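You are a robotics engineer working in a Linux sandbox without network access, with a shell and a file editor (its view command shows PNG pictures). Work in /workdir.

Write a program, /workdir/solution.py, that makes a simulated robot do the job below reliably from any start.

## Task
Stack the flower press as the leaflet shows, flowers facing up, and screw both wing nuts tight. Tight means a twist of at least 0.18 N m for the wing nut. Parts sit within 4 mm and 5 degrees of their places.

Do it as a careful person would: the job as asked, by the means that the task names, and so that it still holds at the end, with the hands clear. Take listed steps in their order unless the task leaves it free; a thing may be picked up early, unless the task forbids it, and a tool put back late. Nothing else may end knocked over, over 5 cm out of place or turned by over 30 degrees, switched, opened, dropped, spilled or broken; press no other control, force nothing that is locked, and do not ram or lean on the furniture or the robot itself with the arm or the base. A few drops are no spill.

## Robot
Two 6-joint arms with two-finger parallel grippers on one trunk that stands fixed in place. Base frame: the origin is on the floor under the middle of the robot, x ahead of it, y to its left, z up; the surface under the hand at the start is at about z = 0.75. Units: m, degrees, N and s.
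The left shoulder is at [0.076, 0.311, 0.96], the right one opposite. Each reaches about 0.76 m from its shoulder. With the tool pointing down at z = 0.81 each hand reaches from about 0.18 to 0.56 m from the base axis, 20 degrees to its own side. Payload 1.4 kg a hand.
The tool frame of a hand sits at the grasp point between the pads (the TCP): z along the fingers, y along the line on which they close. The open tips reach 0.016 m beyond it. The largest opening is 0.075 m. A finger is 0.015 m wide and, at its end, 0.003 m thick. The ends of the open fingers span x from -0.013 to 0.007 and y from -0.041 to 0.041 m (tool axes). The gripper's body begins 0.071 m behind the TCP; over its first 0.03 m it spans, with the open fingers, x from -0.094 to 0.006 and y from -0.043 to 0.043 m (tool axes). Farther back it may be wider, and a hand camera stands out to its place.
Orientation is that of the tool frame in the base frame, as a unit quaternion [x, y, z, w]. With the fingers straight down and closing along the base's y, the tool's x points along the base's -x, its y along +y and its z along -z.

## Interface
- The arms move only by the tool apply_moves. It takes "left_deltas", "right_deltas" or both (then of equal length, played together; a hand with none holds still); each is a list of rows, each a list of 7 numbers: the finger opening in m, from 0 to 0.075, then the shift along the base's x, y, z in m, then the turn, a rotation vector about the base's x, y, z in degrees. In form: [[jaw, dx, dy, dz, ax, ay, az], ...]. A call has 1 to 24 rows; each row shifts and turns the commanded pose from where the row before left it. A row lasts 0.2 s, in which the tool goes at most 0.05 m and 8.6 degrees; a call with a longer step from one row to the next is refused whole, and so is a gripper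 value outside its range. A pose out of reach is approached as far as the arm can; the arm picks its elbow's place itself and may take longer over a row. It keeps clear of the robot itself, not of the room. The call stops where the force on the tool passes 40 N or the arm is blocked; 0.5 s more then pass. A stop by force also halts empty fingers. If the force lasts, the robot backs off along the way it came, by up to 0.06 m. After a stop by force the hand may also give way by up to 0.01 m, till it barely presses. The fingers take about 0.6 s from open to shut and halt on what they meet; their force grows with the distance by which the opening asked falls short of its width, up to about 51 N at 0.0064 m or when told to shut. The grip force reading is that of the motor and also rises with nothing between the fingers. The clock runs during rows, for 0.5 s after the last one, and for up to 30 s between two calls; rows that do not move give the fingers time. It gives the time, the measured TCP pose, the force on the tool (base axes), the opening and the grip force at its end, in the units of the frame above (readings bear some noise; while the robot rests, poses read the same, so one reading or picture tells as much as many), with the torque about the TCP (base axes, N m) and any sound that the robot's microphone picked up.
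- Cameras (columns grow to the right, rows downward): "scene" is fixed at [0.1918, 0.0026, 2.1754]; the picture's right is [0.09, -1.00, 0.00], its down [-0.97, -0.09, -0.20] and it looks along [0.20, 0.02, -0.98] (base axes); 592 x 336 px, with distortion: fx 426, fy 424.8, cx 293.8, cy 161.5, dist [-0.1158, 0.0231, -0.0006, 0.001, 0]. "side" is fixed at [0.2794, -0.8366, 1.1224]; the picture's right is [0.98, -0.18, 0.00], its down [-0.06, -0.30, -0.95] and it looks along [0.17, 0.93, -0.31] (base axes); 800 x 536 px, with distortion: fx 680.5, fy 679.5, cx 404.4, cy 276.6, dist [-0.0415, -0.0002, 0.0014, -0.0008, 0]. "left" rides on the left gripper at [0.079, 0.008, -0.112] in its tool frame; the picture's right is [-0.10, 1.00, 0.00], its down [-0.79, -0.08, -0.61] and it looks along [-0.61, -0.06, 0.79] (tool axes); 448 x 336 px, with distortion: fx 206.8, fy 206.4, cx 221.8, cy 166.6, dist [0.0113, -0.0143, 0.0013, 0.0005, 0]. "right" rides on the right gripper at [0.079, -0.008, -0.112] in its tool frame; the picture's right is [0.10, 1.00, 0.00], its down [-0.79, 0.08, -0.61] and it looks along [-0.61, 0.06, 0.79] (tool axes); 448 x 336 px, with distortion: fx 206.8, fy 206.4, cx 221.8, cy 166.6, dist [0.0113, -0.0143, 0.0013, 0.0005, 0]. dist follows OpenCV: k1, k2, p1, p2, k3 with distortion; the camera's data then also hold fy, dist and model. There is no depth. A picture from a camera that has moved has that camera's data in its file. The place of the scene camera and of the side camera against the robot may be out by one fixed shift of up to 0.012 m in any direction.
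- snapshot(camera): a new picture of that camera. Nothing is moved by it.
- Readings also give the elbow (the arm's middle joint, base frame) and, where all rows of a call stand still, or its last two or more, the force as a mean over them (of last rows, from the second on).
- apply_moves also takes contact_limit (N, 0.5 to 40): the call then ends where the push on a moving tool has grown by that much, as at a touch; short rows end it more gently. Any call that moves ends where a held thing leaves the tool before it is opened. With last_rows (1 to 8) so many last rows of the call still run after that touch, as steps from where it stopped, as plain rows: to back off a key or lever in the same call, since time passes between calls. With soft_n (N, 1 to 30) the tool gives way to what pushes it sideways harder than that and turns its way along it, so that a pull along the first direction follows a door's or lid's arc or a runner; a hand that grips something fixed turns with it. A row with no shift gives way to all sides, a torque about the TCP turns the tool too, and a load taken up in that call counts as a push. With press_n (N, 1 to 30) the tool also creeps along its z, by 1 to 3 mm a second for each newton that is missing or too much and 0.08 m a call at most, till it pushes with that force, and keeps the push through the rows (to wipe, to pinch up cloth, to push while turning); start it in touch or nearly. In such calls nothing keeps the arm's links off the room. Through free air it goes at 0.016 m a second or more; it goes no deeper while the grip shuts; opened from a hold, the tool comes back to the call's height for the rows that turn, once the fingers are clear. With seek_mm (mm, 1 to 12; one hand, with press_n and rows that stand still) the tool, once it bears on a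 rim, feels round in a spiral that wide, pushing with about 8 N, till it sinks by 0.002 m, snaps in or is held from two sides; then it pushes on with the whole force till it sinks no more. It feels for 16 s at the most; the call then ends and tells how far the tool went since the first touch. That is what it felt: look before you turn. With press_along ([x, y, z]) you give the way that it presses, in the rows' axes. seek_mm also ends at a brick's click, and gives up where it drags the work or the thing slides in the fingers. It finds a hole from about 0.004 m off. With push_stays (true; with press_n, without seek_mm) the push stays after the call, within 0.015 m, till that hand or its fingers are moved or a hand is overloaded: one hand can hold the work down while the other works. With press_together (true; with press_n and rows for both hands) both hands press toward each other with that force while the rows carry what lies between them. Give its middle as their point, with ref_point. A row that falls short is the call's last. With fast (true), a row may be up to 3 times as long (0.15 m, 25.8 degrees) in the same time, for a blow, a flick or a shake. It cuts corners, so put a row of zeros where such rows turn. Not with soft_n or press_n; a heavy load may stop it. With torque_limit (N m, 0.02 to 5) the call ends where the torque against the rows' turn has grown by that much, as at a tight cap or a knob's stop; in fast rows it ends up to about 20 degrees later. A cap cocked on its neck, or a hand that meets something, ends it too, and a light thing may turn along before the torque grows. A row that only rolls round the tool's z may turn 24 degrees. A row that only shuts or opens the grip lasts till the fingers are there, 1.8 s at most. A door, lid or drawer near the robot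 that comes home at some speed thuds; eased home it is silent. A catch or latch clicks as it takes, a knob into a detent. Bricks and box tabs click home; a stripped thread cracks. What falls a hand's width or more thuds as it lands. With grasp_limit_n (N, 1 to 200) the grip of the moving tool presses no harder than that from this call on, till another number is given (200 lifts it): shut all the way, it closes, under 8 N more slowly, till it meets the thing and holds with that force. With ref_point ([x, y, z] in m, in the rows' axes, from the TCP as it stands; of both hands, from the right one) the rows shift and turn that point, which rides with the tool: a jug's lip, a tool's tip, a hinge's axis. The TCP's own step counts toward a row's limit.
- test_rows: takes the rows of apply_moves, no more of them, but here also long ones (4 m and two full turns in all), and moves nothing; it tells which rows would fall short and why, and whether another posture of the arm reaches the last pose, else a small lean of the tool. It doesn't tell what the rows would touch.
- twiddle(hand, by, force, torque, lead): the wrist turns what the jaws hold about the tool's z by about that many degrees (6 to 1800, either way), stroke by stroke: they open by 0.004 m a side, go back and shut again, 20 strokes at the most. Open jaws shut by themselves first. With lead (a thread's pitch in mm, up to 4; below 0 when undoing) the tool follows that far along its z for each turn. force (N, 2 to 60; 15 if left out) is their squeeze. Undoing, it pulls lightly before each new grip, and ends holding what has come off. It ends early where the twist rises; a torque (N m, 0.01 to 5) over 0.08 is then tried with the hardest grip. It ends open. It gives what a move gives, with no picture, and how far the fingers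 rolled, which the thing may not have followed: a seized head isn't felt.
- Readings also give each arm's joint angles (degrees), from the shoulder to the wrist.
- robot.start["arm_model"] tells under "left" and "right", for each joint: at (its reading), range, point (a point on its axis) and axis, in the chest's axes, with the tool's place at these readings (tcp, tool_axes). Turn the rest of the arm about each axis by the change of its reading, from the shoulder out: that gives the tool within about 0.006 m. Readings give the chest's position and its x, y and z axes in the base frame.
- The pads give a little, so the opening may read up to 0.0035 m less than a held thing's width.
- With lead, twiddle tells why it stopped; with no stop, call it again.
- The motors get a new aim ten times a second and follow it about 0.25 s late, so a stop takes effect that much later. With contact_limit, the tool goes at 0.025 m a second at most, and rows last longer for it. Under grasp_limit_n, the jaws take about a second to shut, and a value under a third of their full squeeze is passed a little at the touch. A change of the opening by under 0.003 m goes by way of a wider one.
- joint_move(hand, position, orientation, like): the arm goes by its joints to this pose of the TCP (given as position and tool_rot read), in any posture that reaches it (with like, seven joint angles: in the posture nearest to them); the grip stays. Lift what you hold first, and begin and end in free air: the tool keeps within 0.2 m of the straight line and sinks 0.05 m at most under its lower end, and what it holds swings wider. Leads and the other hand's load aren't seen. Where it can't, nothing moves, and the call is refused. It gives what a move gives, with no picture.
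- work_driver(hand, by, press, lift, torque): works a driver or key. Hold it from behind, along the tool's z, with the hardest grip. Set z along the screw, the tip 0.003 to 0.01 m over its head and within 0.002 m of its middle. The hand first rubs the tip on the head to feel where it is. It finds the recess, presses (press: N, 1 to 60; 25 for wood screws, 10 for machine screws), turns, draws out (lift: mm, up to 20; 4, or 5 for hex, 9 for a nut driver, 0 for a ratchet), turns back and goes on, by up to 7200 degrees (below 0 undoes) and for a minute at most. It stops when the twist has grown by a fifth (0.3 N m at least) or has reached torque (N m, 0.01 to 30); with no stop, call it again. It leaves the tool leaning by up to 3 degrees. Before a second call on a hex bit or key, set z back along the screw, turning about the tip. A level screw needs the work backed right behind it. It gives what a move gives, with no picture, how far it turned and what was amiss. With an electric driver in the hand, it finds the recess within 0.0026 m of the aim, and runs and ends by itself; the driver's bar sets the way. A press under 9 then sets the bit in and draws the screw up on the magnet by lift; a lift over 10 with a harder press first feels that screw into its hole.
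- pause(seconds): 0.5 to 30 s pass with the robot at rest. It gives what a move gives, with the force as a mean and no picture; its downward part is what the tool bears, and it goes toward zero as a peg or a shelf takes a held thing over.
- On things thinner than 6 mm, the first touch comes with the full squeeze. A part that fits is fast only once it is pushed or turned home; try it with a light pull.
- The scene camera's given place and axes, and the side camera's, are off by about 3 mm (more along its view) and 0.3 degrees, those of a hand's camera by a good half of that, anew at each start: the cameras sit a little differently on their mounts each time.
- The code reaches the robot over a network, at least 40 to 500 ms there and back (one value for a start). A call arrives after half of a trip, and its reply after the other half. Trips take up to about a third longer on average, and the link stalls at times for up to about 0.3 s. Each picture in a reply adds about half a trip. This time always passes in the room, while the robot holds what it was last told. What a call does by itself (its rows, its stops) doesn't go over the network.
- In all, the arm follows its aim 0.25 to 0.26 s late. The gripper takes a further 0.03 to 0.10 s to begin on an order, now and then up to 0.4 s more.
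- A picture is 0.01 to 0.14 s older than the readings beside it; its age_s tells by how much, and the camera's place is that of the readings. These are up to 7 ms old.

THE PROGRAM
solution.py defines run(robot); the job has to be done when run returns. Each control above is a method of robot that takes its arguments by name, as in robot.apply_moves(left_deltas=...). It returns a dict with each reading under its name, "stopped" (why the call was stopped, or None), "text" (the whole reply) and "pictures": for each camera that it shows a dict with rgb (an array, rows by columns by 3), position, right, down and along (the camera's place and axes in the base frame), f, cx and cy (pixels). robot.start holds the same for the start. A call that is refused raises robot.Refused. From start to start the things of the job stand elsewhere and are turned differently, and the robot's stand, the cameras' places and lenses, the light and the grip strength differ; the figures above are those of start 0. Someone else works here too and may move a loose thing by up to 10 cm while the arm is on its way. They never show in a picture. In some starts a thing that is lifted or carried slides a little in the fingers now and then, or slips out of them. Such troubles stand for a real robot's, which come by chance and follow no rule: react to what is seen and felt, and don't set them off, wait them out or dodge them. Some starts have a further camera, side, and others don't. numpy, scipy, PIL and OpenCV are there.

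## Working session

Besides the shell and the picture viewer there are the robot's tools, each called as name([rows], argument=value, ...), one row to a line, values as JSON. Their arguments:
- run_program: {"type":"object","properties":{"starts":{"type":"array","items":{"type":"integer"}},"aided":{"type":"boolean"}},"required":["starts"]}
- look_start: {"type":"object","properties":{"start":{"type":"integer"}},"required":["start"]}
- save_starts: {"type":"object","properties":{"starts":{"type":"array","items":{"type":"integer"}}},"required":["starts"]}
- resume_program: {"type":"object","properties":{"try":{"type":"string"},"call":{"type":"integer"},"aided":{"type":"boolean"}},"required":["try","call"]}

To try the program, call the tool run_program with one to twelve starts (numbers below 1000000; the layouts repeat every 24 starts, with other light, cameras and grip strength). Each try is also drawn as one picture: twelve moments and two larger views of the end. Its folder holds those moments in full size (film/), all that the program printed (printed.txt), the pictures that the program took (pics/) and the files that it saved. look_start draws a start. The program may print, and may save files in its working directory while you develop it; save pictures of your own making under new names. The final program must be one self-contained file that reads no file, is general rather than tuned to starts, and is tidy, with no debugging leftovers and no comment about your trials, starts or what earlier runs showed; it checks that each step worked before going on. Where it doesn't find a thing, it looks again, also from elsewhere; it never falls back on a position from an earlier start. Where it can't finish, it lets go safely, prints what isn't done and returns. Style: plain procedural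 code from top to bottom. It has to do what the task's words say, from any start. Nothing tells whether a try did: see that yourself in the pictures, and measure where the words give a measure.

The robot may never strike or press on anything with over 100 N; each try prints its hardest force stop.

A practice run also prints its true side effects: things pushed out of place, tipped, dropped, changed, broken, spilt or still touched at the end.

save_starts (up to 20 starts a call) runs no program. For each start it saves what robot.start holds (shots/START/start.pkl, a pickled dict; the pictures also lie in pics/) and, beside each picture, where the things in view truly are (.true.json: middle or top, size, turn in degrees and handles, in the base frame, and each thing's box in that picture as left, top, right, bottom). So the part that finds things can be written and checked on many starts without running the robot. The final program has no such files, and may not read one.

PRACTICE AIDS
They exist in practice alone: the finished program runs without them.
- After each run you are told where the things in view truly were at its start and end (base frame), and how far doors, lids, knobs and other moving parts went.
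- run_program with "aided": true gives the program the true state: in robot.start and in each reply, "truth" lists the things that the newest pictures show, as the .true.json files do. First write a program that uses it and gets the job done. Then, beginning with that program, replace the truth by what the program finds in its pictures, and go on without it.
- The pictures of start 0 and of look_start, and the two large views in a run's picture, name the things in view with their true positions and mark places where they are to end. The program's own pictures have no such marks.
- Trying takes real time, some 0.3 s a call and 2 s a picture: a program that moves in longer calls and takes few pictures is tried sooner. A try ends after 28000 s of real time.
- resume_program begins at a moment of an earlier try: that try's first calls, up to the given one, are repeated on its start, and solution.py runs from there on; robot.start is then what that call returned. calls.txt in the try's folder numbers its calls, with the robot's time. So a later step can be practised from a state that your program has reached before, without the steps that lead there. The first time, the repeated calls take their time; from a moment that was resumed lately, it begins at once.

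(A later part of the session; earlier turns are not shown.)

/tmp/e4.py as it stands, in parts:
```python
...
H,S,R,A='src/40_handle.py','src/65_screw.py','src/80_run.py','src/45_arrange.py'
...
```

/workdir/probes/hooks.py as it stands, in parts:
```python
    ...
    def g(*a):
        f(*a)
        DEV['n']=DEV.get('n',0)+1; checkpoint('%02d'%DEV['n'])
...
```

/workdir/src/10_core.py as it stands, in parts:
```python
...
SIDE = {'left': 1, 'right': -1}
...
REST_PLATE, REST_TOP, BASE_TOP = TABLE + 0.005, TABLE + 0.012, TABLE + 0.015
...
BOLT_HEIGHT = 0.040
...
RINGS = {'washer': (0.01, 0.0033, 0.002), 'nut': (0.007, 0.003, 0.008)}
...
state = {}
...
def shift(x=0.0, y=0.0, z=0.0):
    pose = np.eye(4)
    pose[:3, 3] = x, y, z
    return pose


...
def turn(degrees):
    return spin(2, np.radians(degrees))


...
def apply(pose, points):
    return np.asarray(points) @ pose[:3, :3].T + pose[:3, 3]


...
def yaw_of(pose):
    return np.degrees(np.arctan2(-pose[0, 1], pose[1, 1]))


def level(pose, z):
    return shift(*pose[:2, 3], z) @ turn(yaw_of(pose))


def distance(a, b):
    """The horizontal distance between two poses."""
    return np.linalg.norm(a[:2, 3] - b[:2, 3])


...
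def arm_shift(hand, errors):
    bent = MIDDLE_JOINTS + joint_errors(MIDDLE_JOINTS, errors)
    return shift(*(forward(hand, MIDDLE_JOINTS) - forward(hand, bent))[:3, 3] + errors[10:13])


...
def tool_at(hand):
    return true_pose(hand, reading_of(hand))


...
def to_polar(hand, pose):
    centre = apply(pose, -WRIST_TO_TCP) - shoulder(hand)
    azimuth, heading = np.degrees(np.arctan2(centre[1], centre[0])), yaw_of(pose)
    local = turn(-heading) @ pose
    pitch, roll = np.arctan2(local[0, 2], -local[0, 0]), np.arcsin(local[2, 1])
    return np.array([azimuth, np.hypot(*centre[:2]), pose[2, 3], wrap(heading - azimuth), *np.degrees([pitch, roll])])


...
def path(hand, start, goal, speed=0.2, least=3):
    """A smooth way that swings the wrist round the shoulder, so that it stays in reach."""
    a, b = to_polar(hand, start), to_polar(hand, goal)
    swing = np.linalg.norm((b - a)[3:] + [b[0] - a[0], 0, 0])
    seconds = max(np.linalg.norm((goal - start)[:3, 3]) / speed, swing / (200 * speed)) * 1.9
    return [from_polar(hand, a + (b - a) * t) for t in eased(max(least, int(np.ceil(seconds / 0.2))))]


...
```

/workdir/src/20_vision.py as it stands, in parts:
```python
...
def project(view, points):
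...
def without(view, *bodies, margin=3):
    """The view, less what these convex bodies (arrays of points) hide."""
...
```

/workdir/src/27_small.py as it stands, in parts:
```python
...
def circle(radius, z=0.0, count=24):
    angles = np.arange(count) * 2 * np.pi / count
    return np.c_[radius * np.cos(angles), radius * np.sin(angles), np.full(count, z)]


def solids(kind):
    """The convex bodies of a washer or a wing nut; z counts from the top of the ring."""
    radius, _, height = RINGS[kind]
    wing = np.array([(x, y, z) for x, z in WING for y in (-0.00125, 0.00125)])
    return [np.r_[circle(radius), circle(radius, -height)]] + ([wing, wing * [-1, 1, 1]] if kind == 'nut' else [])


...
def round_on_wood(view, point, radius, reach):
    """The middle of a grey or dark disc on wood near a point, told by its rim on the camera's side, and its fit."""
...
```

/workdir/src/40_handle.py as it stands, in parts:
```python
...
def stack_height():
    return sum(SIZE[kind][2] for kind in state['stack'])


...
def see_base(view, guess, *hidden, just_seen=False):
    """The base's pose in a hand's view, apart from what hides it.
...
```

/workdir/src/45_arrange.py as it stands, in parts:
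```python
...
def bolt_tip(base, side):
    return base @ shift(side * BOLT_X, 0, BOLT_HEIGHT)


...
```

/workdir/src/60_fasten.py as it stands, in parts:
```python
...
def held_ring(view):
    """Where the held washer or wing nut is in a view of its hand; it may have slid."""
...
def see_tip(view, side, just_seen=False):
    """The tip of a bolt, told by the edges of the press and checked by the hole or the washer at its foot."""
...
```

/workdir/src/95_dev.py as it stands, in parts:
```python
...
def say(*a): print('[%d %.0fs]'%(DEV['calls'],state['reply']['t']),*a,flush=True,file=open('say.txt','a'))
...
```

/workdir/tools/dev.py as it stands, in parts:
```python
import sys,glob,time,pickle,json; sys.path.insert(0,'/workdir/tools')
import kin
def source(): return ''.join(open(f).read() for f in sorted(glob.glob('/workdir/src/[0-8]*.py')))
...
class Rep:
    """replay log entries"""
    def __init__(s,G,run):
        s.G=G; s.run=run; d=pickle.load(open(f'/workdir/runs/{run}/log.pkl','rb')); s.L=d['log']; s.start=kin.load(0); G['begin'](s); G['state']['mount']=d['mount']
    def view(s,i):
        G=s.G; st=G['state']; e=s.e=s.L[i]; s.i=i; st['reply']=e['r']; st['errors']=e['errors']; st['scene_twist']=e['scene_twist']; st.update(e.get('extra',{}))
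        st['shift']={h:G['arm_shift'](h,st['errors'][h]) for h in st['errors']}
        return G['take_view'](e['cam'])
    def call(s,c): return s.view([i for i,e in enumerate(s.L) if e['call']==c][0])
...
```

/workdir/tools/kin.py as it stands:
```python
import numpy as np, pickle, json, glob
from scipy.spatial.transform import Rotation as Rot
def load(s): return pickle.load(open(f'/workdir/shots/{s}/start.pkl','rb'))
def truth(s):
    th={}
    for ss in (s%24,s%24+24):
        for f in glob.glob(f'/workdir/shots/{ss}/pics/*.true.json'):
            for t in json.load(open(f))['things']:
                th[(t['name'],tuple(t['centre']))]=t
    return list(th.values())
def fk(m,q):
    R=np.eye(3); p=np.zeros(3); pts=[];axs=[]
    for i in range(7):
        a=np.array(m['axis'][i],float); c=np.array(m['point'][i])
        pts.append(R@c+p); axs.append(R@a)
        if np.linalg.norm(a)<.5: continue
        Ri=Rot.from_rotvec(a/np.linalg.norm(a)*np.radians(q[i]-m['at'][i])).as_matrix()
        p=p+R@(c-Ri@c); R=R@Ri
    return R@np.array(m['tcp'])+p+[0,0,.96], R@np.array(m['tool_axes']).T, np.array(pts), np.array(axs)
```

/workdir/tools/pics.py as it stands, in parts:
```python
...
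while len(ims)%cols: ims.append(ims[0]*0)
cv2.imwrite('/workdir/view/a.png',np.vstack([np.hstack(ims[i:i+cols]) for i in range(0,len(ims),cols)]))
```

```bash
cd /workdir; cat > tools/zoom.py <<'E'
# zoom.py run cols size cA-B|calls... : crops round the tool tip w/ overlays of the believed bolt tip and ring
import sys; sys.path.insert(0,'/workdir/tools')
from dev import *
exec(source())
run,cols,half=sys.argv[1],int(sys.argv[2]),int(sys.argv[3]); R=Rep(globals(),run)
L=pickle.load(open(f'/workdir/runs/{run}/log.pkl','rb'))['log']; idx=[]
for a in sys.argv[4:]:
    lo,hi=(a.split('-')*2)[:2]; idx+=[i for i,e in enumerate(L) if int(lo)<=e['call']<=int(hi)]
ims=[]; S=400/(2*half)
for i in idx:
    v=R.view(i); b=state['base']; side=min((1,-1),key=lambda s:distance(bolt_tip(b,s),v['tool']))
    tip=bolt_tip(b,side); c=project(v,(tip@shift(z=-.003))[:3,3])
    M=np.array([[S,0,200-S*c[0]],[0,S,200-S*c[1]]]); im=cv2.warpAffine(np.uint8(v['image'][...,::-1]),M,(400,400),flags=cv2.INTER_CUBIC)
    def draw(pts,col):
        for p in project(v,pts): cv2.circle(im,tuple(int(x) for x in (p-c)*S+200),1,col,-1)
    draw(apply(tip,circle(.003)),(0,0,255)); draw(apply(tip@shift(z=stack_height()-BOLT_HEIGHT+.002),circle(.01)),(0,255,0))
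    if state['held'] and state['held']['kind'] in RINGS: draw(apply(v['tool']@state['held']['at'],circle(RINGS[state['held']['kind']][0])),(255,0,0))
    cv2.putText(im,'c%d %s'%(L[i]['call'],L[i]['tag']),(3,395),0,.45,(0,255,255),1); ims.append(im)
while len(ims)%cols: ims.append(ims[0]*0)
cv2.imwrite('/workdir/view/a.png',np.vstack([np.hstack(ims[i:i+cols]) for i in range(0,len(ims),cols)]))
E
cat tools/dev.py | sed -n 1,60p; python3 tools/zoom.py 037_start42 3 45 600 609 611 613 621 649
```

```text
import sys,glob,time,pickle,json; sys.path.insert(0,'/workdir/tools')
import kin
def source(): return ''.join(open(f).read() for f in sorted(glob.glob('/workdir/src/[0-8]*.py')))
def kind_of(t):
    n=t['name']; return n.split()[0] if 'blotter' in n else 'rest' if n=='drying rest' else 'wrest' if n=='washer rest' else n.split()[-1]
class Fake:
    class Refused(Exception): pass
    def __init__(s,start): s.start=start
    def snapshot(s,camera): return s.start
def overlay(G,view,parts,scale=2,colour=(0,0,255),im=None):
    import cv2,numpy as np
    if im is None:
        im=view['image'][...,::-1].copy(); im[view['clear']<.5]*=.6; im=cv2.resize(im.astype(np.uint8),None,fx=scale,fy=scale,interpolation=cv2.INTER_CUBIC)
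    for p in parts:
        for u in G['project'](view,G['apply'](p['at'],G['outline'](p['kind'])[0])):
            if abs(u).max()<3000: cv2.circle(im,tuple((((u+.5)*scale-.5)*16).astype(int)),16,colour,-1,cv2.LINE_AA,4)
    return im
class Rep:
    """replay log entries"""
    def __init__(s,G,run):
        s.G=G; s.run=run; d=pickle.load(open(f'/workdir/runs/{run}/log.pkl','rb')); s.L=d['log']; s.start=kin.load(0); G['begin'](s); G['state']['mount']=d['mount']
    def view(s,i):
        G=s.G; st=G['state']; e=s.e=s.L[i]; s.i=i; st['reply']=e['r']; st['errors']=e['errors']; st['scene_twist']=e['scene_twist']; st.update(e.get('extra',{}))
        st['shift']={h:G['arm_shift'](h,st['errors'][h]) for h in st['errors']}
        return G['take_view'](e['cam'])
    def call(s,c): return s.view([i for i,e in enumerate(s.L) if e['call']==c][0])
    def snapshot(s,camera): return {'pictures':{camera:{**s.e['pic'],'rgb':rgb_of(s.run,s.i)}}}
def rgb_of(run,i):
    import cv2,os
    fs=sorted((f for f in glob.glob(f'/workdir/runs/{run}/pics/*.png') if '/000_' not in f),key=lambda n:int(os.path.basename(n).split('_')[0]))
    return cv2.imread(fs[i])[...,::-1]
```

View /workdir/view/a.png

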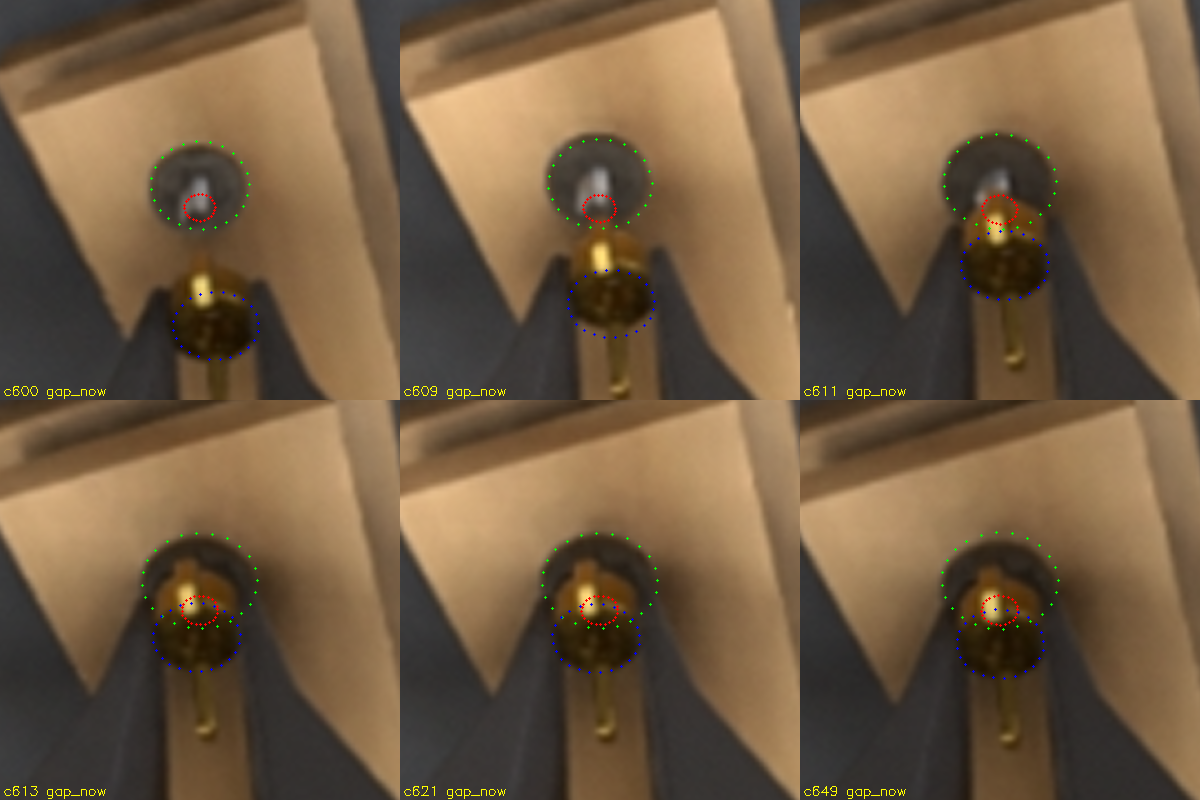

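```bash
cd /workdir; cat > tools/pecks.py <<'E'
import sys,re
# compact listing of the peck series on bolts
for run in sys.argv[1:]:
    print('==',run); cur=[]
    def flush():
        global cur
        if cur: print('   ',cur[0][0],' '.join('(%s,%s,%s)'%c[1] for c in cur[-int(__import__('os').environ.get('N',6)):]),'n',len(cur),'held',cur[-1][2],'lag',cur[-1][3])
        cur=[]
    on=False
    for l in open(f'/workdir/runs/{run}/say.txt'):
        if 'checkpoint 11' in l: on=True
        if not on: continue
        m=re.match(r'\[(\d+).*ring-tip \[(.*?)\] fit (\S+) held \[(.*?)\] lag \[(.*?)\]',l)
        if m: cur.append((m[1],tuple(m[2].split(', ')),m[4],m[5])); continue
        if 'pick ' in l or 'TROUBLE' in l or 'checkpoint' in l or ('touch' in l and cur): flush(); print(re.sub(r' \d+s\]',']',l.strip())[:90])
E
python3 tools/pecks.py 037_start42 037_start44 037_start47 | cut -c1-220
```

```text
== 037_start42
[467] checkpoint 11
[488] pick left [35.  0.  0.]
    505 (-4.0,1.7,33.6) n 1 held -1.7, -0.5, 11.6 lag -1.3, 0.6, 1.6
[511] touch left excess -1.2 lag [-0.3, 0.3, 10.7]
    513 (-0.8,3.0,21.1) (1.3,-1.6,12.5) (-0.1,-0.1,-4.8) n 3 held -0.9, -0.5, 11.6 lag 0.4, 0.3, 9.5
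[521] checkpoint 12
[548] pick left [26.  0.  0.]
    566 (-1.8,-3.6,35.1) n 1 held 0.3, -0.7, 10.8 lag -1.1, 0.3, 3.1
[572] touch left excess -1.2 lag [-0.7, 0.3, 6.2]
    574 (-1.2,-1.2,16.9) (1.4,5.1,15.7) (-0.0,-0.2,-5.0) n 3 held 0.8, -0.7, 10.8 lag -0.3, 1.9, 8.4
[582] checkpoint 13
[584] pick left [36.  5.  0.]
    600 (-3.3,-0.3,40.4) n 1 held -1.4, -0.7, 9.7 lag -2.5, -0.0, 2.0
[607] touch left excess -2.4 lag [-1.7, -0.2, 10.8]
    609 (1.3,-1.5,7.8) (-0.0,1.7,7.9) (-0.3,-0.7,7.7) (-1.4,-0.8,7.9) (-0.1,0.1,7.8) (0.0,1.2,7.8) n 22 held 0.3, -0.8, 9.6 lag -3.6, -0.6, 13.9
[651] TROUBLE the nut does not go on the bolt
[674] pick left [39.  5.  0.]
    697 (-3.5,-1.1,43.1) n 1 held -0.1, -0.8, 9.2 lag -2.9, -0.2, 5.1
[705] touch left excess 0.5 lag [-4.1, -0.7, 10.2]
    707 (-2.1,-1.7,7.5) (-0.1,1.0,7.8) (-1.6,0.9,7.7) (1.9,-1.6,7.7) (-0.7,-0.8,7.8) (-0.2,-0.8,7.5) n 22 held -0.4, -0.7, 9.3 lag -4.5, -1.7, 15.2
[749] TROUBLE the nut does not go on the bolt
[782] pick left [39.  5.  0.]
    804 (-4.6,-2.8,42.1) n 1 held -1.3, -0.8, 9.5 lag -4.2, -1.8, 4.2
[810] touch left excess 1.0 lag [-3.2, -3.0, 10.2]
    812 (1.0,-1.4,7.4) (-2.7,-0.3,7.5) (1.4,0.1,7.2) (0.2,1.4,7.4) (-1.8,1.0,7.4) (0.4,-3.5,7.4) n 22 held -2.0, -0.7, 9.5 lag -4.1, -4.7, 14.5
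[854] TROUBLE the nut does not go on the bolt
[886] pick left [39.  5.  0.]
    904 (-6.2,-3.8,42.5) n 1 held -0.6, -0.5, 9.1 lag -5.7, -3.2, 4.6
[911] touch left excess 1.1 lag [-4.5, -3.5, 10.0]
    913 (-1.8,-1.6,7.2) (-1.9,1.5,7.2) (-0.1,-0.5,7.2) (0.4,0.7,7.2) (2.2,0.1,7.1) (-0.8,1.5,7.2) n 22 held -1.4, -0.5, 9.2 lag -4.4, -3.5, 15.2
[955] TROUBLE the nut does not go on the bolt
[987] pick left [40.  5.  0.]
    1006 (-6.2,-3.8,40.3) n 1 held 0.4, -0.3, 8.5 lag -4.9, -2.4, 2.3
[1014] touch left excess 0.3 lag [-4.9, -3.6, 11.3]
    1016 (-1.6,-0.3,7.9) (0.1,-1.6,8.1) (2.1,1.2,7.3) (4.4,0.3,7.9) (3.8,0.1,8.1) (2.5,1.7,5.3) n 16 held -0.0, -1.0, 8.5 lag -3.4, -3.0, 10.5
[1283] checkpoint 14
[1308] pick left [37.  5.  0.]
    1326 (-3.5,1.3,43.4) n 1 held -2.2, -0.8, 8.4 lag -3.6, 1.9, 5.3
[1334] touch left excess -5.1 lag [-3.0, 2.8, 11.9]
    1336 (1.9,0.1,7.9) (-1.2,-0.4,7.6) (0.5,-0.0,8.0) (-1.0,-0.2,8.2) (-0.2,2.3,7.8) (-1.5,-0.1,7.9) n 22 held 1.3, -0.5, 8.1 lag -2.6, 2.6, 14.6
[1378] TROUBLE the nut does not go on the bolt
[1424] pick left [36.  5.  0.]
    1441 (-4.7,-0.5,56.0) n 1 held -2.8, -1.0, 8.8 lag -4.3, 1.2, 17.8
[1450] TROUBLE the fingers do not touch at the height they should
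== 037_start44
[559] checkpoint 11
[578] pick left [21.  0.  0.]
    597 (0.0,3.0,33.2) n 1 held -0.6, 0.0, 9.2 lag -0.2, 2.8, 1.3
[602] touch left excess 0.0 lag [1.0, 0.9, 6.9]
    604 (-2.2,4.7,17.1) (3.1,-0.5,17.0) (0.6,-0.0,-3.5) n 3 held -0.6, 0.0, 9.2 lag 1.7, 2.4, 11.7
[612] checkpoint 12
[615] pick left [27. 16.  0.]
    634 (-2.9,-1.8,32.5) n 1 held 0.4, 0.0, 11.0 lag -1.7, 1.1, 0.3
[641] touch left excess -0.7 lag [1.2, 1.6, 11.2]
    643 (-0.4,0.8,1.6) (-0.4,0.8,1.7) (-0.1,-0.7,1.4) (1.7,-0.9,1.7) (0.1,-0.1,1.6) (1.1,0.1,1.2) n 22 held 1.3, 0.0, 10.7 lag 3.9, 1.8, 14.3
[685] TROUBLE the washer does not go on the bolt
[713] pick left [31. 16.  0.]
    731 (0.8,-2.6,33.4) n 1 held -0.8, -0.2, 9.6 lag 1.2, 1.3, 1.2
[738] touch left excess -0.4 lag [1.9, 3.0, 4.6]
    740 (2.1,0.3,1.4) (-1.3,0.9,1.0) (-0.9,0.7,1.3) (1.2,-1.3,1.3) (-1.5,-1.0,0.7) (-0.1,1.3,1.0) n 22 held -0.3, -0.2, 9.5 lag 3.7, 4.4, 11.2
[782] TROUBLE the washer does not go on the bolt
[811] pick left [39. 16.  0.]
    833 (1.0,1.7,28.3) n 1 held 0.5, 0.0, 10.8 lag 1.3, 4.3, -3.8
[838] touch left excess -0.7 lag [3.6, 4.3, -0.5]
    840 (0.4,0.1,0.6) (1.4,0.4,1.1) (-0.5,-0.5,1.0) (0.3,0.4,0.8) (1.7,0.3,1.2) (0.9,-1.8,0.9) n 22 held 1.2, 0.0, 10.6 lag 5.2, 5.0, 13.5
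[882] TROUBLE the washer does not go on the bolt
[920] pick left [43. 16.  0.]
    940 (1.9,4.1,32.6) n 1 held 1.1, -0.0, 10.6 lag 3.2, 5.3, 0.4
[946] touch left excess 0.9 lag [3.3, 5.0, -0.9]
    948 (1.2,-2.5,-0.0) (-0.1,-1.0,0.1) (0.3,0.2,0.1) (-0.8,1.8,0.1) (1.1,1.0,-0.1) (0.3,0.3,0.2) n 22 held 0.2, -0.0, 10.9 lag 6.4, 8.7, 9.3
[990] TROUBLE the washer does not go on the bolt
[1018] pick left [42. 16.  0.]
    1038 (1.7,3.0,28.8) n 1 held -0.6, 0.0, 10.2 lag 2.2, 6.6, -3.3
[1046] touch left excess -1.1 lag [4.4, 5.8, 6.7]
    1048 (3.6,6.3,19.1) (0.4,4.5,10.1) (1.8,0.4,-3.5) n 3 held 0.8, 0.0, 9.8 lag 5.3, 7.5, 6.4
[1056] checkpoint 13
[1058] pick left [81.  5.  0.]
    1081 (3.1,9.4,34.7) n 1 held 0.4, 0.2, 9.1 lag 3.5, 7.9, -3.2
[1087] touch left excess 0.2 lag [3.9, 7.3, 2.2]
    1089 (4.5,5.1,24.4) (-0.4,1.0,14.3) (0.9,1.5,5.1) n 3 held -0.4, -0.0, 9.2 lag 4.7, 7.1, 4.5
[1344] checkpoint 14
[1351] pick left [66. 10.  0.]
    1373 (-7.0,6.1,33.8) n 1 held -0.5, 0.3, 9.6 lag -5.9, 1.6, -4.3
[1377] touch left excess 3.9 lag [-5.5, 3.2, -4.2]
    1379 (-2.1,7.3,25.2) (-4.9,4.2,8.6) (2.7,0.6,3.1) n 3 held -4.7, -0.5, 10.3 lag -5.1, 4.2, -2.2
[1489] TROUBLE no loose nut is to be seen
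== 037_start47
[570] checkpoint 11
[594] pick left [52.  0.  0.]
    610 (-2.8,-0.1,33.9) n 1 held -1.3, 0.5, 9.5 lag -0.1, -0.9, 2.0
[615] touch left excess -0.2 lag [0.8, -2.1, 4.9]
    617 (2.5,2.5,21.9) (-1.9,0.2,7.7) (0.3,-0.2,-3.4) n 3 held -1.5, 0.5, 9.5 lag 0.6, 0.1, 7.4
[625] checkpoint 12
[628] pick left [61.  0.  0.]
    646 (-2.2,-6.0,33.5) n 1 held -0.9, 0.2, 11.2 lag 0.1, -1.7, 1.9
[652] touch left excess -1.5 lag [0.6, -1.5, 9.8]
    654 (-1.1,-2.6,13.8) (1.5,4.7,16.3) (0.1,0.4,-5.4) n 3 held -0.1, 0.5, 11.2 lag 1.3, 0.2, 5.6
[662] checkpoint 13
[665] pick left [-16.   5.   0.]
    682 (1.9,1.3,38.2) n 1 held 0.1, 0.0, 8.6 lag 1.0, -0.5, 0.5
[686] touch left excess 1.4 lag [1.5, -1.8, 3.4]
    688 (-1.5,-0.1,7.7) (1.7,0.4,7.2) (1.3,1.0,7.3) (4.4,-1.4,7.6) (4.0,-1.5,7.7) (2.2,-0.8,7.7) n 22 held -1.6, -0.3, 8.7 lag 0.4, -1.2, 11.0
[730] TROUBLE the nut does not go on the bolt
[752] pick left [-53.   5.   0.]
    773 (-2.2,-5.4,38.8) n 1 held 0.0, -0.0, 9.6 lag -0.6, -3.4, 0.9
[779] touch left excess -0.1 lag [1.0, -3.2, 6.9]
    781 (-0.6,0.0,7.6) (-0.2,0.6,7.6) (0.1,-0.4,7.8) (-0.4,-1.0,7.9) (0.2,-0.4,7.6) (2.1,1.3,4.8) n 9 held -0.2, -0.3, 9.6 lag 3.5, -1.5, 7.9
[1022] checkpoint 14
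[1055] pick left [-10.   0.   0.]
    1077 (-3.4,0.0,40.5) n 1 held -0.3, 0.0, 8.0 lag -2.4, 0.4, 2.3
[1083] touch left excess 0.5 lag [-1.9, 2.3, 6.2]
    1085 (1.2,3.7,7.3) (-0.0,2.5,7.4) (-0.3,5.1,7.1) (1.8,4.7,4.9) (0.7,4.3,3.9) (1.6,3.6,2.5) n 12 held -0.8, 0.2, 8.0 lag -0.4, 0.3, 7.0
[1126] pick left [86.  0.  0.]
    1147 (-1.8,-0.0,41.0) n 1 held 0.2, 0.5, 8.3 lag -0.5, 0.1, 3.1
[1153] touch left excess -0.0 lag [-0.2, 0.8, 6.7]
    1155 (1.3,2.1,7.7) (0.7,4.5,7.6) (1.0,5.2,7.9) (1.3,5.4,7.7) (0.7,5.6,7.8) (0.3,3.7,5.0) n 9 held -0.0, 0.5, 8.3 lag -0.1, 2.3, 8.9
[1279] TROUBLE no loose nut is to be seen
[1300] pick left [60.  0.  0.]
[1327] pick left [92.  5.  0.]
    1344 (7.6,-5.4,39.6) n 1 held 1.1, 0.2, 8.9 lag -1.0, 0.7, 1.8
[1350] touch left excess -0.1 lag [0.1, 2.3, 6.6]
    1352 (0.3,3.8,29.2) (-0.2,3.8,14.5) (1.0,1.9,4.5) n 3 held 0.4, 0.2, 9.0 lag 0.1, 4.1, 9.6
[1550] checkpoint 15
[1583] checkpoint 16
[1615] checkpoint 17
```

```bash
cd /workdir; cat > tools/pecks2.py <<'E'
import sys,re,glob,os; sys.path.insert(0,'/workdir/tools')
from dev import *
exec(source())
for d in sorted(sum((glob.glob('runs/%s*'%a) for a in sys.argv[1:]),[])):
    run=os.path.basename(d)
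    if not os.path.exists(d+'/log.pkl'): continue
    R=Rep(globals(),run); L={e['call']:e for e in R.L}; cur=[]; series=[]
    for l in open(d+'/say.txt'):
        m=re.match(r'\[(\d+).*ring-tip \[(.*?)\] fit (\S+) held \[(.*?)\] lag \[(.*?)\]',l)
        if m: cur.append((int(m[1]),np.array(eval(m[2])))); continue
        if len(cur)>1: series.append((cur,'TROUBLE' in l))
        cur=[]
    for cur,bad in series:
        e=L[cur[-1][0]]; h=e['extra']['held']; hand=h['hand']; state['reply']=e['r']; state['errors']=e['errors']; state['shift']={k:arm_shift(k,state['errors'][k]) for k in SIDE}
        t=tool_at(hand); H=turn(-yaw_of(t))[:3,:3]; ax=H@(t@h['at'])[:3,2]
        pol=to_polar(hand,t); g=to_polar(hand,h['grip'])
        if h['kind']!=os.environ.get('K','nut'): continue
        print(run[:3],run[9:],cur[-1][0],hand[0],'FAIL' if bad else 'ok  ','n%2d'%(len(cur)-2),'last',(H@cur[-1][1]).round(1),'axis',np.degrees(ax[:2]).round(1),'r %.2f hd %.0f p %.0f'%(pol[1],pol[3],pol[4]),'| pick r %.2f hd %.0f'%(g[1],g[3]),'held',(h['at'][:3,3]*1000).round(1))
E
python3 tools/pecks2.py 031 032 037 | cut -c1-170
```

```text
032 31 593 r ok   n 4 last [ 0.3 -0.4  6.1] axis [0.  0.3] r 0.43 hd 85 p -0 | pick r 0.36 hd -38 held [-0.2  1.2  9.1]
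032 31 941 l ok   n 2 last [1.5 0.1 5.3] axis [-0.1  0.6] r 0.43 hd 85 p 0 | pick r 0.37 hd 12 held [-0.8 -0.7  8.2]
032 33 543 r ok   n 2 last [ 0.2 -0.2  5.8] axis [0.1 0.2] r 0.43 hd 85 p -0 | pick r 0.34 hd -22 held [-0.   0.5  8.3]
032 33 837 l ok   n 2 last [ 0.4 -0.8  5.7] axis [ 0.2 -0. ] r 0.46 hd 87 p 5 | pick r 0.48 hd 32 held [ 2.  -0.3  8.8]
032 35 628 r ok   n 2 last [ 0.2 -0.1  4.7] axis [-0.   0.1] r 0.36 hd 82 p 0 | pick r 0.45 hd -59 held [-1.1 -0.2  8.3]
032 36 717 r ok   n 2 last [0.2 0.1 4.8] axis [0.2 0.1] r 0.45 hd 84 p -0 | pick r 0.42 hd -16 held [-0.6  1.2  8.6]
032 39 622 r ok   n 2 last [-0.6 -0.3  4.9] axis [0.4 0.4] r 0.47 hd 86 p 5 | pick r 0.41 hd -36 held [-0.6 -0.2  8.7]
032 39 870 l ok   n 2 last [ 2.  -0.2  5.2] axis [0.1 0.4] r 0.48 hd 87 p 5 | pick r 0.46 hd 46 held [1.5 0.3 9.1]
032 40 661 l ok   n21 last [-1.5 -0.9  7.9] axis [0.3 0.8] r 0.45 hd 84 p -0 | pick r 0.40 hd 68 held [1.3 0.8 8.4]
032 40 733 l ok   n12 last [ 2.4 -0.5  5.3] axis [0. 1.] r 0.46 hd 84 p -0 | pick r 0.47 hd 5 held [0.6 1.  8.9]
032 40 984 l ok   n 2 last [ 1.3 -0.5  5.4] axis [-0.5  0.3] r 0.46 hd 85 p 1 | pick r 0.40 hd 62 held [1.4 0.8 6.8]
032 41 578 r ok   n 5 last [0.  0.2 4.5] axis [0.4 0.3] r 0.37 hd 83 p -0 | pick r 0.43 hd -29 held [0.4 1.2 9.4]
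037 42 651 l FAIL n20 last [1.  0.6 7.8] axis [-0.1  0.5] r 0.48 hd 87 p 5 | pick r 0.32 hd 36 held [ 0.3 -0.8  9.6]
037 42 749 l FAIL n20 last [-0.8 -0.2  7.5] axis [-0.1  0.2] r 0.48 hd 87 p 5 | pick r 0.41 hd 39 held [-0.6 -0.7  9.3]
037 42 854 l FAIL n20 last [-2.8 -2.1  7.4] axis [-0.3  0.1] r 0.48 hd 87 p 5 | pick r 0.41 hd 39 held [-2.3 -0.7  9.5]
037 42 955 l FAIL n20 last [0.9 1.5 7.2] axis [-0.4 -0. ] r 0.48 hd 87 p 5 | pick r 0.41 hd 39 held [-1.6 -0.8  9.2]
037 42 1046 l ok   n14 last [ 2.7 -1.3  5.3] axis [-0.4 -0.2] r 0.48 hd 87 p 6 | pick r 0.40 hd 39 held [-0.  -1.   8.5]
037 42 1378 l FAIL n20 last [-0.4  1.5  7.9] axis [-0.1 -0.6] r 0.47 hd 86 p 5 | pick r 0.32 hd 36 held [ 1.3 -0.5  8.1]
037 43 768 r ok   n 2 last [-0.9 -0.6  5.6] axis [0.1 0.4] r 0.45 hd 84 p 0 | pick r 0.40 hd -3 held [ 1.6 -0.1 10.7]
037 43 1011 l ok   n 2 last [ 1.6 -0.5  5.8] axis [-0.1  0.5] r 0.44 hd 84 p -0 | pick r 0.32 hd -50 held [0.5 0.5 7.9]
037 44 1093 l ok   n 1 last [1.7 0.  5.1] axis [0.1 0.9] r 0.49 hd 87 p 5 | pick r 0.41 hd 81 held [-0.4  0.2  9.2]
037 44 1383 l ok   n 1 last [ 1.1 -2.5  3.1] axis [ 0.  -1.6] r 0.53 hd 91 p 10 | pick r 0.46 hd 66 held [-4.4 -0.  10.3]
037 45 602 r ok   n 2 last [0.6 0.4 4.8] axis [-0.1  0.5] r 0.44 hd 85 p 0 | pick r 0.54 hd 108 held [-0.9 -2.4 10.2]
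037 46 661 l ok   n11 last [ 2.4 -0.6  4.8] axis [-0.1  0.7] r 0.46 hd 84 p 0 | pick r 0.39 hd 30 held [0.7 0.7 8.4]
037 46 909 l ok   n 1 last [ 2.  -0.3  4.8] axis [-0.3 -0.4] r 0.45 hd 85 p 0 | pick r 0.47 hd 40 held [1.  1.  8.4]
037 47 730 l FAIL n20 last [ 0.3 -2.3  7.7] axis [0.  0.6] r 0.46 hd 87 p 5 | pick r 0.35 hd -15 held [-1.6 -0.3  8.7]
037 47 797 l ok   n 7 last [ 2.1 -1.2  4.8] axis [-0.1  0.9] r 0.46 hd 86 p 5 | pick r 0.39 hd -53 held [ 0.  -0.   9.6]
037 47 1107 l ok   n10 last [ 3.8 -1.2  2.5] axis [ 0.2 -0.2] r 0.43 hd 86 p -0 | pick r 0.37 hd -10 held [-0.8  0.5  8. ]
037 47 1171 l ok   n 7 last [3.7 0.1 5. ] axis [-0.2 -0.3] r 0.43 hd 86 p 0 | pick r 0.42 hd 86 held [0.2 0.5 8.3]
037 47 1356 l ok   n 1 last [ 2.  -0.8  4.5] axis [-0.3 -0.2] r 0.44 hd 86 p 5 | pick r 0.44 hd 92 held [0.6 0.2 8.9]
```

```bash
cd /workdir; K=washer python3 tools/pecks2.py 032 037 | cut -c1-100; python3 tools/zoom.py 037_start42 3 32 1016 1018 1040 1042 1044 1046
```

```text
032 31 514 r ok   n 2 last [ 0.   0.  -4.3] axis [-0.1  0.6] r 0.45 hd 65 p -0 | pick r 0.39 hd -55 
032 31 551 l ok   n 2 last [ 0.4  0.3 -5.1] axis [-0.1 -0.3] r 0.46 hd -55 p 0 | pick r 0.45 hd 29 h
032 33 469 r ok   n 2 last [-0.5 -0.4 -3.8] axis [-0.1  0.1] r 0.45 hd 65 p -0 | pick r 0.42 hd -47 
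032 33 507 l ok   n 2 last [ 0.2  0.5 -5.4] axis [-0.1 -0.3] r 0.47 hd -75 p 0 | pick r 0.38 hd 42 h
032 35 527 r ok   n 2 last [-0.6 -0.4 -5.5] axis [-0.1 -0. ] r 0.38 hd 45 p 0 | pick r 0.40 hd -46 h
032 35 592 r ok   n 3 last [-0.   2.1 -5. ] axis [ 0.2 -1. ] r 0.48 hd -85 p -0 | pick r 0.36 hd -44
032 36 515 r ok   n 2 last [ 0.8 -0.2 -4.7] axis [-0.   0.3] r 0.47 hd 56 p -0 | pick r 0.46 hd -15 
032 36 555 l ok   n 2 last [ 0.3  0.5 -5.4] axis [-0.1 -0.7] r 0.47 hd -85 p -0 | pick r 0.41 hd 64 
032 39 516 r ok   n 2 last [-0.4  0.  -3.2] axis [0.2 0.3] r 0.49 hd 39 p 8 | pick r 0.47 hd -31 hel
032 39 588 r ok   n11 last [ 1.9 -0.2 -2.2] axis [-0.5 -0.2] r 0.53 hd -11 p 33 | pick r 0.37 hd -30
032 40 551 l ok   n 2 last [-0.1 -0.4 -4.1] axis [-0.1  0.8] r 0.46 hd 84 p -0 | pick r 0.33 hd 43 h
032 40 587 l ok   n 2 last [-0.2 -0.  -5.9] axis [-0.1  0. ] r 0.46 hd -85 p 0 | pick r 0.36 hd 52 h
032 41 494 r ok   n 2 last [ 0.3 -0.6 -5. ] axis [-0.2  0.1] r 0.41 hd 27 p 0 | pick r 0.31 hd -58 h
032 41 535 l ok   n 4 last [ 0.1 -0.2 -6.3] axis [ 0.1 -0.7] r 0.43 hd -74 p -0 | pick r 0.41 hd 41 
037 42 517 l ok   n 1 last [-0.1  0.  -4.8] axis [0.2 0.2] r 0.48 hd 85 p 0 | pick r 0.30 hd 35 held
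037 42 578 l ok   n 1 last [ 0.2  0.  -5. ] axis [ 0.1 -0.4] r 0.47 hd -85 p 0 | pick r 0.27 hd 26 h
037 43 687 r ok   n 1 last [ 0.   0.6 -6.2] axis [0.1 0.4] r 0.48 hd 55 p 0 | pick r 0.50 hd -13 hel
037 43 727 l ok   n 1 last [ 0.1  0.5 -4.9] axis [-0.1 -0.5] r 0.46 hd -65 p -0 | pick r 0.37 hd 67 
037 44 608 l ok   n 1 last [ 0.3 -0.5 -3.5] axis [-0.1  0.4] r 0.50 hd 85 p -0 | pick r 0.43 hd 21 h
037 44 685 l FAIL n20 last [0.2 1.1 1.2] axis [-0.4 -0.7] r 0.52 hd -61 p 17 | pick r 0.40 hd 27 hel
037 44 782 l FAIL n20 last [-1.3  0.3  1. ] axis [-0.  -0.6] r 0.52 hd -61 p 16 | pick r 0.41 hd 31 
037 44 882 l FAIL n20 last [2.  0.3 0.9] axis [-0.3 -0.3] r 0.52 hd -61 p 16 | pick r 0.41 hd 39 hel
037 44 990 l FAIL n20 last [-0.2  0.4  0.2] axis [-0.5 -0.4] r 0.52 hd -61 p 17 | pick r 0.41 hd 42 
037 44 1052 l ok   n 1 last [ 0.4  1.8 -3.5] axis [-0.5 -0.2] r 0.52 hd -51 p 17 | pick r 0.41 hd 42
037 45 522 r ok   n 1 last [ 0.3 -0.3 -6.2] axis [-0.3  0.3] r 0.48 hd 36 p 0 | pick r 0.40 hd -46 h
037 45 561 l ok   n 1 last [-0.   1.1 -4.8] axis [-0.1 -0.3] r 0.47 hd -85 p -0 | pick r 0.46 hd 32 
037 46 560 l ok   n 1 last [-0.3 -0.4 -5. ] axis [-0.1  0.6] r 0.46 hd 84 p 0 | pick r 0.40 hd 74 he
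037 46 604 l ok   n 1 last [ 0.9  0.6 -4.4] axis [-0.3 -0.5] r 0.45 hd -85 p 0 | pick r 0.46 hd 72 h
037 47 621 l ok   n 1 last [-0.  -0.4 -3.4] axis [0.  0.4] r 0.46 hd 85 p 0 | pick r 0.31 hd 52 held
037 47 658 l ok   n 1 last [-0.4  0.1 -5.4] axis [ 0.  -0.2] r 0.44 hd -85 p -0 | pick r 0.36 hd 61 
```

View /workdir/view/a.png

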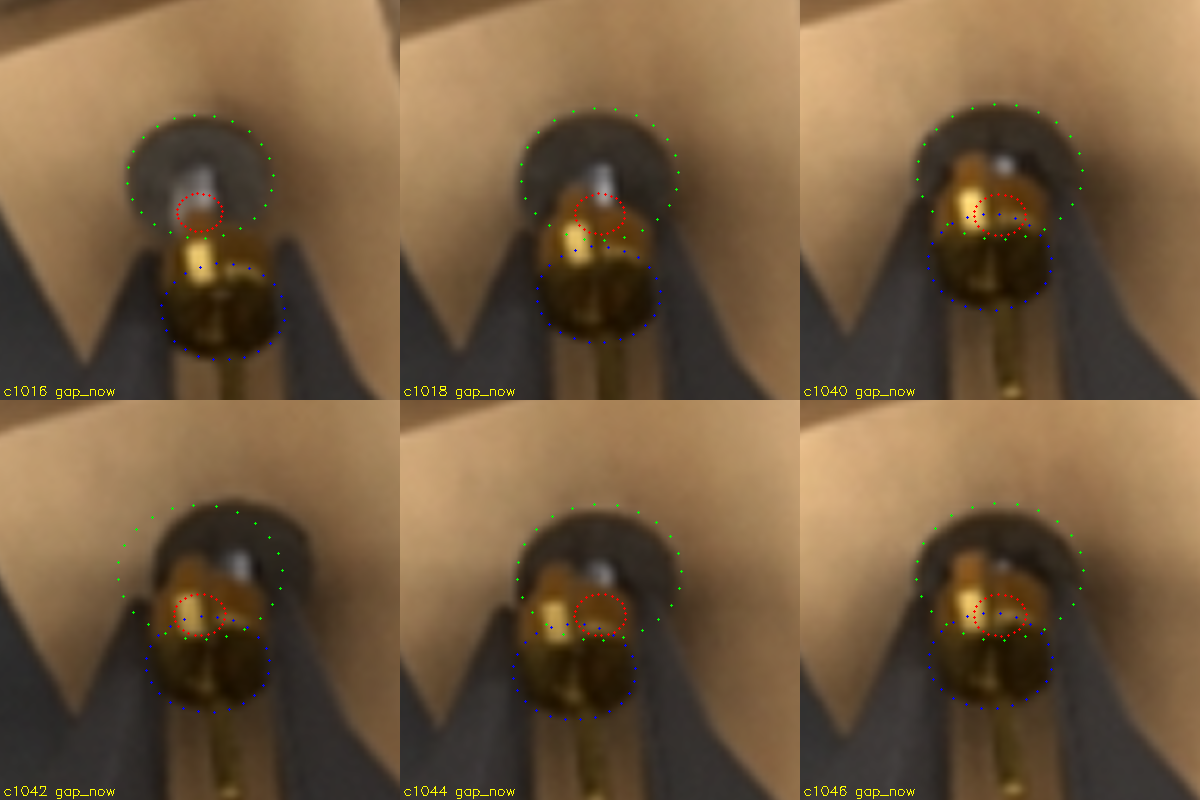

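```bash
cd /workdir; cat > tools/z2.py <<'E'
import sys; sys.path.insert(0,'/workdir/tools')
from dev import *
exec(source())
ims=[]; half=30; S=400/(2*half)
for a in sys.argv[1:]:
    s,c=a.split(':'); R=Rep(globals(),'037_start'+s); v=R.call(int(c)); b=state['base']; side=min((1,-1),key=lambda s:distance(bolt_tip(b,s),v['tool']))
    ring=held_ring(v); tip=shift(*see_tip(v,side,True))
    vv=without(v,*(apply(ring,body) for body in solids('nut')),margin=2)
    foot,fit=round_on_wood(vv,np.r_[tip[:2,3],BASE_TOP+stack_height()+.002],.01,.01)
    H=turn(-yaw_of(v['tool']))[:3,:3]
    print(a,v['camera'],'ring-tip',(H@(ring-tip)[:3,3]*1000).round(1),'foot-tip',(H@(foot-tip[:3,3])*1000).round(1),round(fit,2),'base z',(see_base(v,level(b,BASE_TOP),just_seen=True)[2,3]*1000).round(1),'excess',round(state['errors'][v['camera']][12]*1000,1),'cam tw',(state['errors'][v['camera']][13:16]*1000).round(1))
    c0=project(v,(tip@shift(z=.002))[:3,3])
    M=np.array([[S,0,200-S*c0[0]],[0,S,200-S*c0[1]]]); im=cv2.warpAffine(np.uint8(255*(v['image'][...,::-1]/255)**.6),M,(400,400),flags=cv2.INTER_CUBIC)
    def draw(pts,col):
        for p in project(v,pts): cv2.circle(im,tuple(int(x) for x in (p-c0)*S+200),1,col,-1)
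    draw(apply(tip@shift(z=stack_height()-BOLT_HEIGHT+.002),circle(.01)),(0,255,0))
    for body in solids('nut'): draw(apply(ring,body),(255,0,0))
    cv2.putText(im,a+' '+v['camera'],(3,395),0,.45,(0,255,255),1); ims.append(im)
cols=3
while len(ims)%cols: ims.append(ims[0]*0)
cv2.imwrite('/workdir/view/a.png',np.vstack([np.hstack(ims[i:i+cols]) for i in range(0,len(ims),cols)]))
E
python3 tools/z2.py 42:1046 43:768 43:1011 44:1093 45:602 46:661 46:909 47:797 47:1356
```

```text
42:1046 left ring-tip [ 2.7 -1.3  5.3] foot-tip [ 1.2 -0.3 -8. ] 0.45 base z 762.4 excess -0.1 cam tw [ 1.1 -1.2 -2.3]
43:768 right ring-tip [-1.  -0.5  5.6] foot-tip [-2.7 -0.5 -8. ] 0.41 base z 765.9 excess 5.3 cam tw [-0.4 -0.5 -0.4]
43:1011 left ring-tip [ 1.6 -0.5  5.8] foot-tip [-0.8 -0.  -8. ] 0.29 base z 763.9 excess -0.8 cam tw [ 1.4  1.2 -2.6]
44:1093 left ring-tip [1.7 0.1 5.1] foot-tip [-0.6  0.1 -8. ] 0.46 base z 764.3 excess 2.2 cam tw [-1.3 -0.2 -4.6]
45:602 right ring-tip [0.6 0.4 4.8] foot-tip [-1.7  0.2 -8. ] 0.44 base z 765.3 excess -1.5 cam tw [-1.3 -0.4 -2.7]
46:661 left ring-tip [ 2.4 -0.6  4.8] foot-tip [ 0.5 -1.  -8. ] 0.42 base z 762.4 excess 2.9 cam tw [-0.1 -0.9  0.5]
46:909 left ring-tip [ 2.  -0.3  4.8] foot-tip [ 0.5  0.6 -8. ] 0.31 base z 762.1 excess 3.4 cam tw [-0.1 -1.2  0.9]
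47:797 left ring-tip [ 2.2 -1.2  4.8] foot-tip [ 0.6  0.  -8. ] 0.49 base z 762.9 excess -0.7 cam tw [ 1.8  0.4 -1.3]
47:1356 left ring-tip [ 2.  -0.8  4.5] foot-tip [-0.   0.1 -8. ] 0.48 base z 762.5 excess -0.6 cam tw [ 1.8  0.2 -1.2]
```

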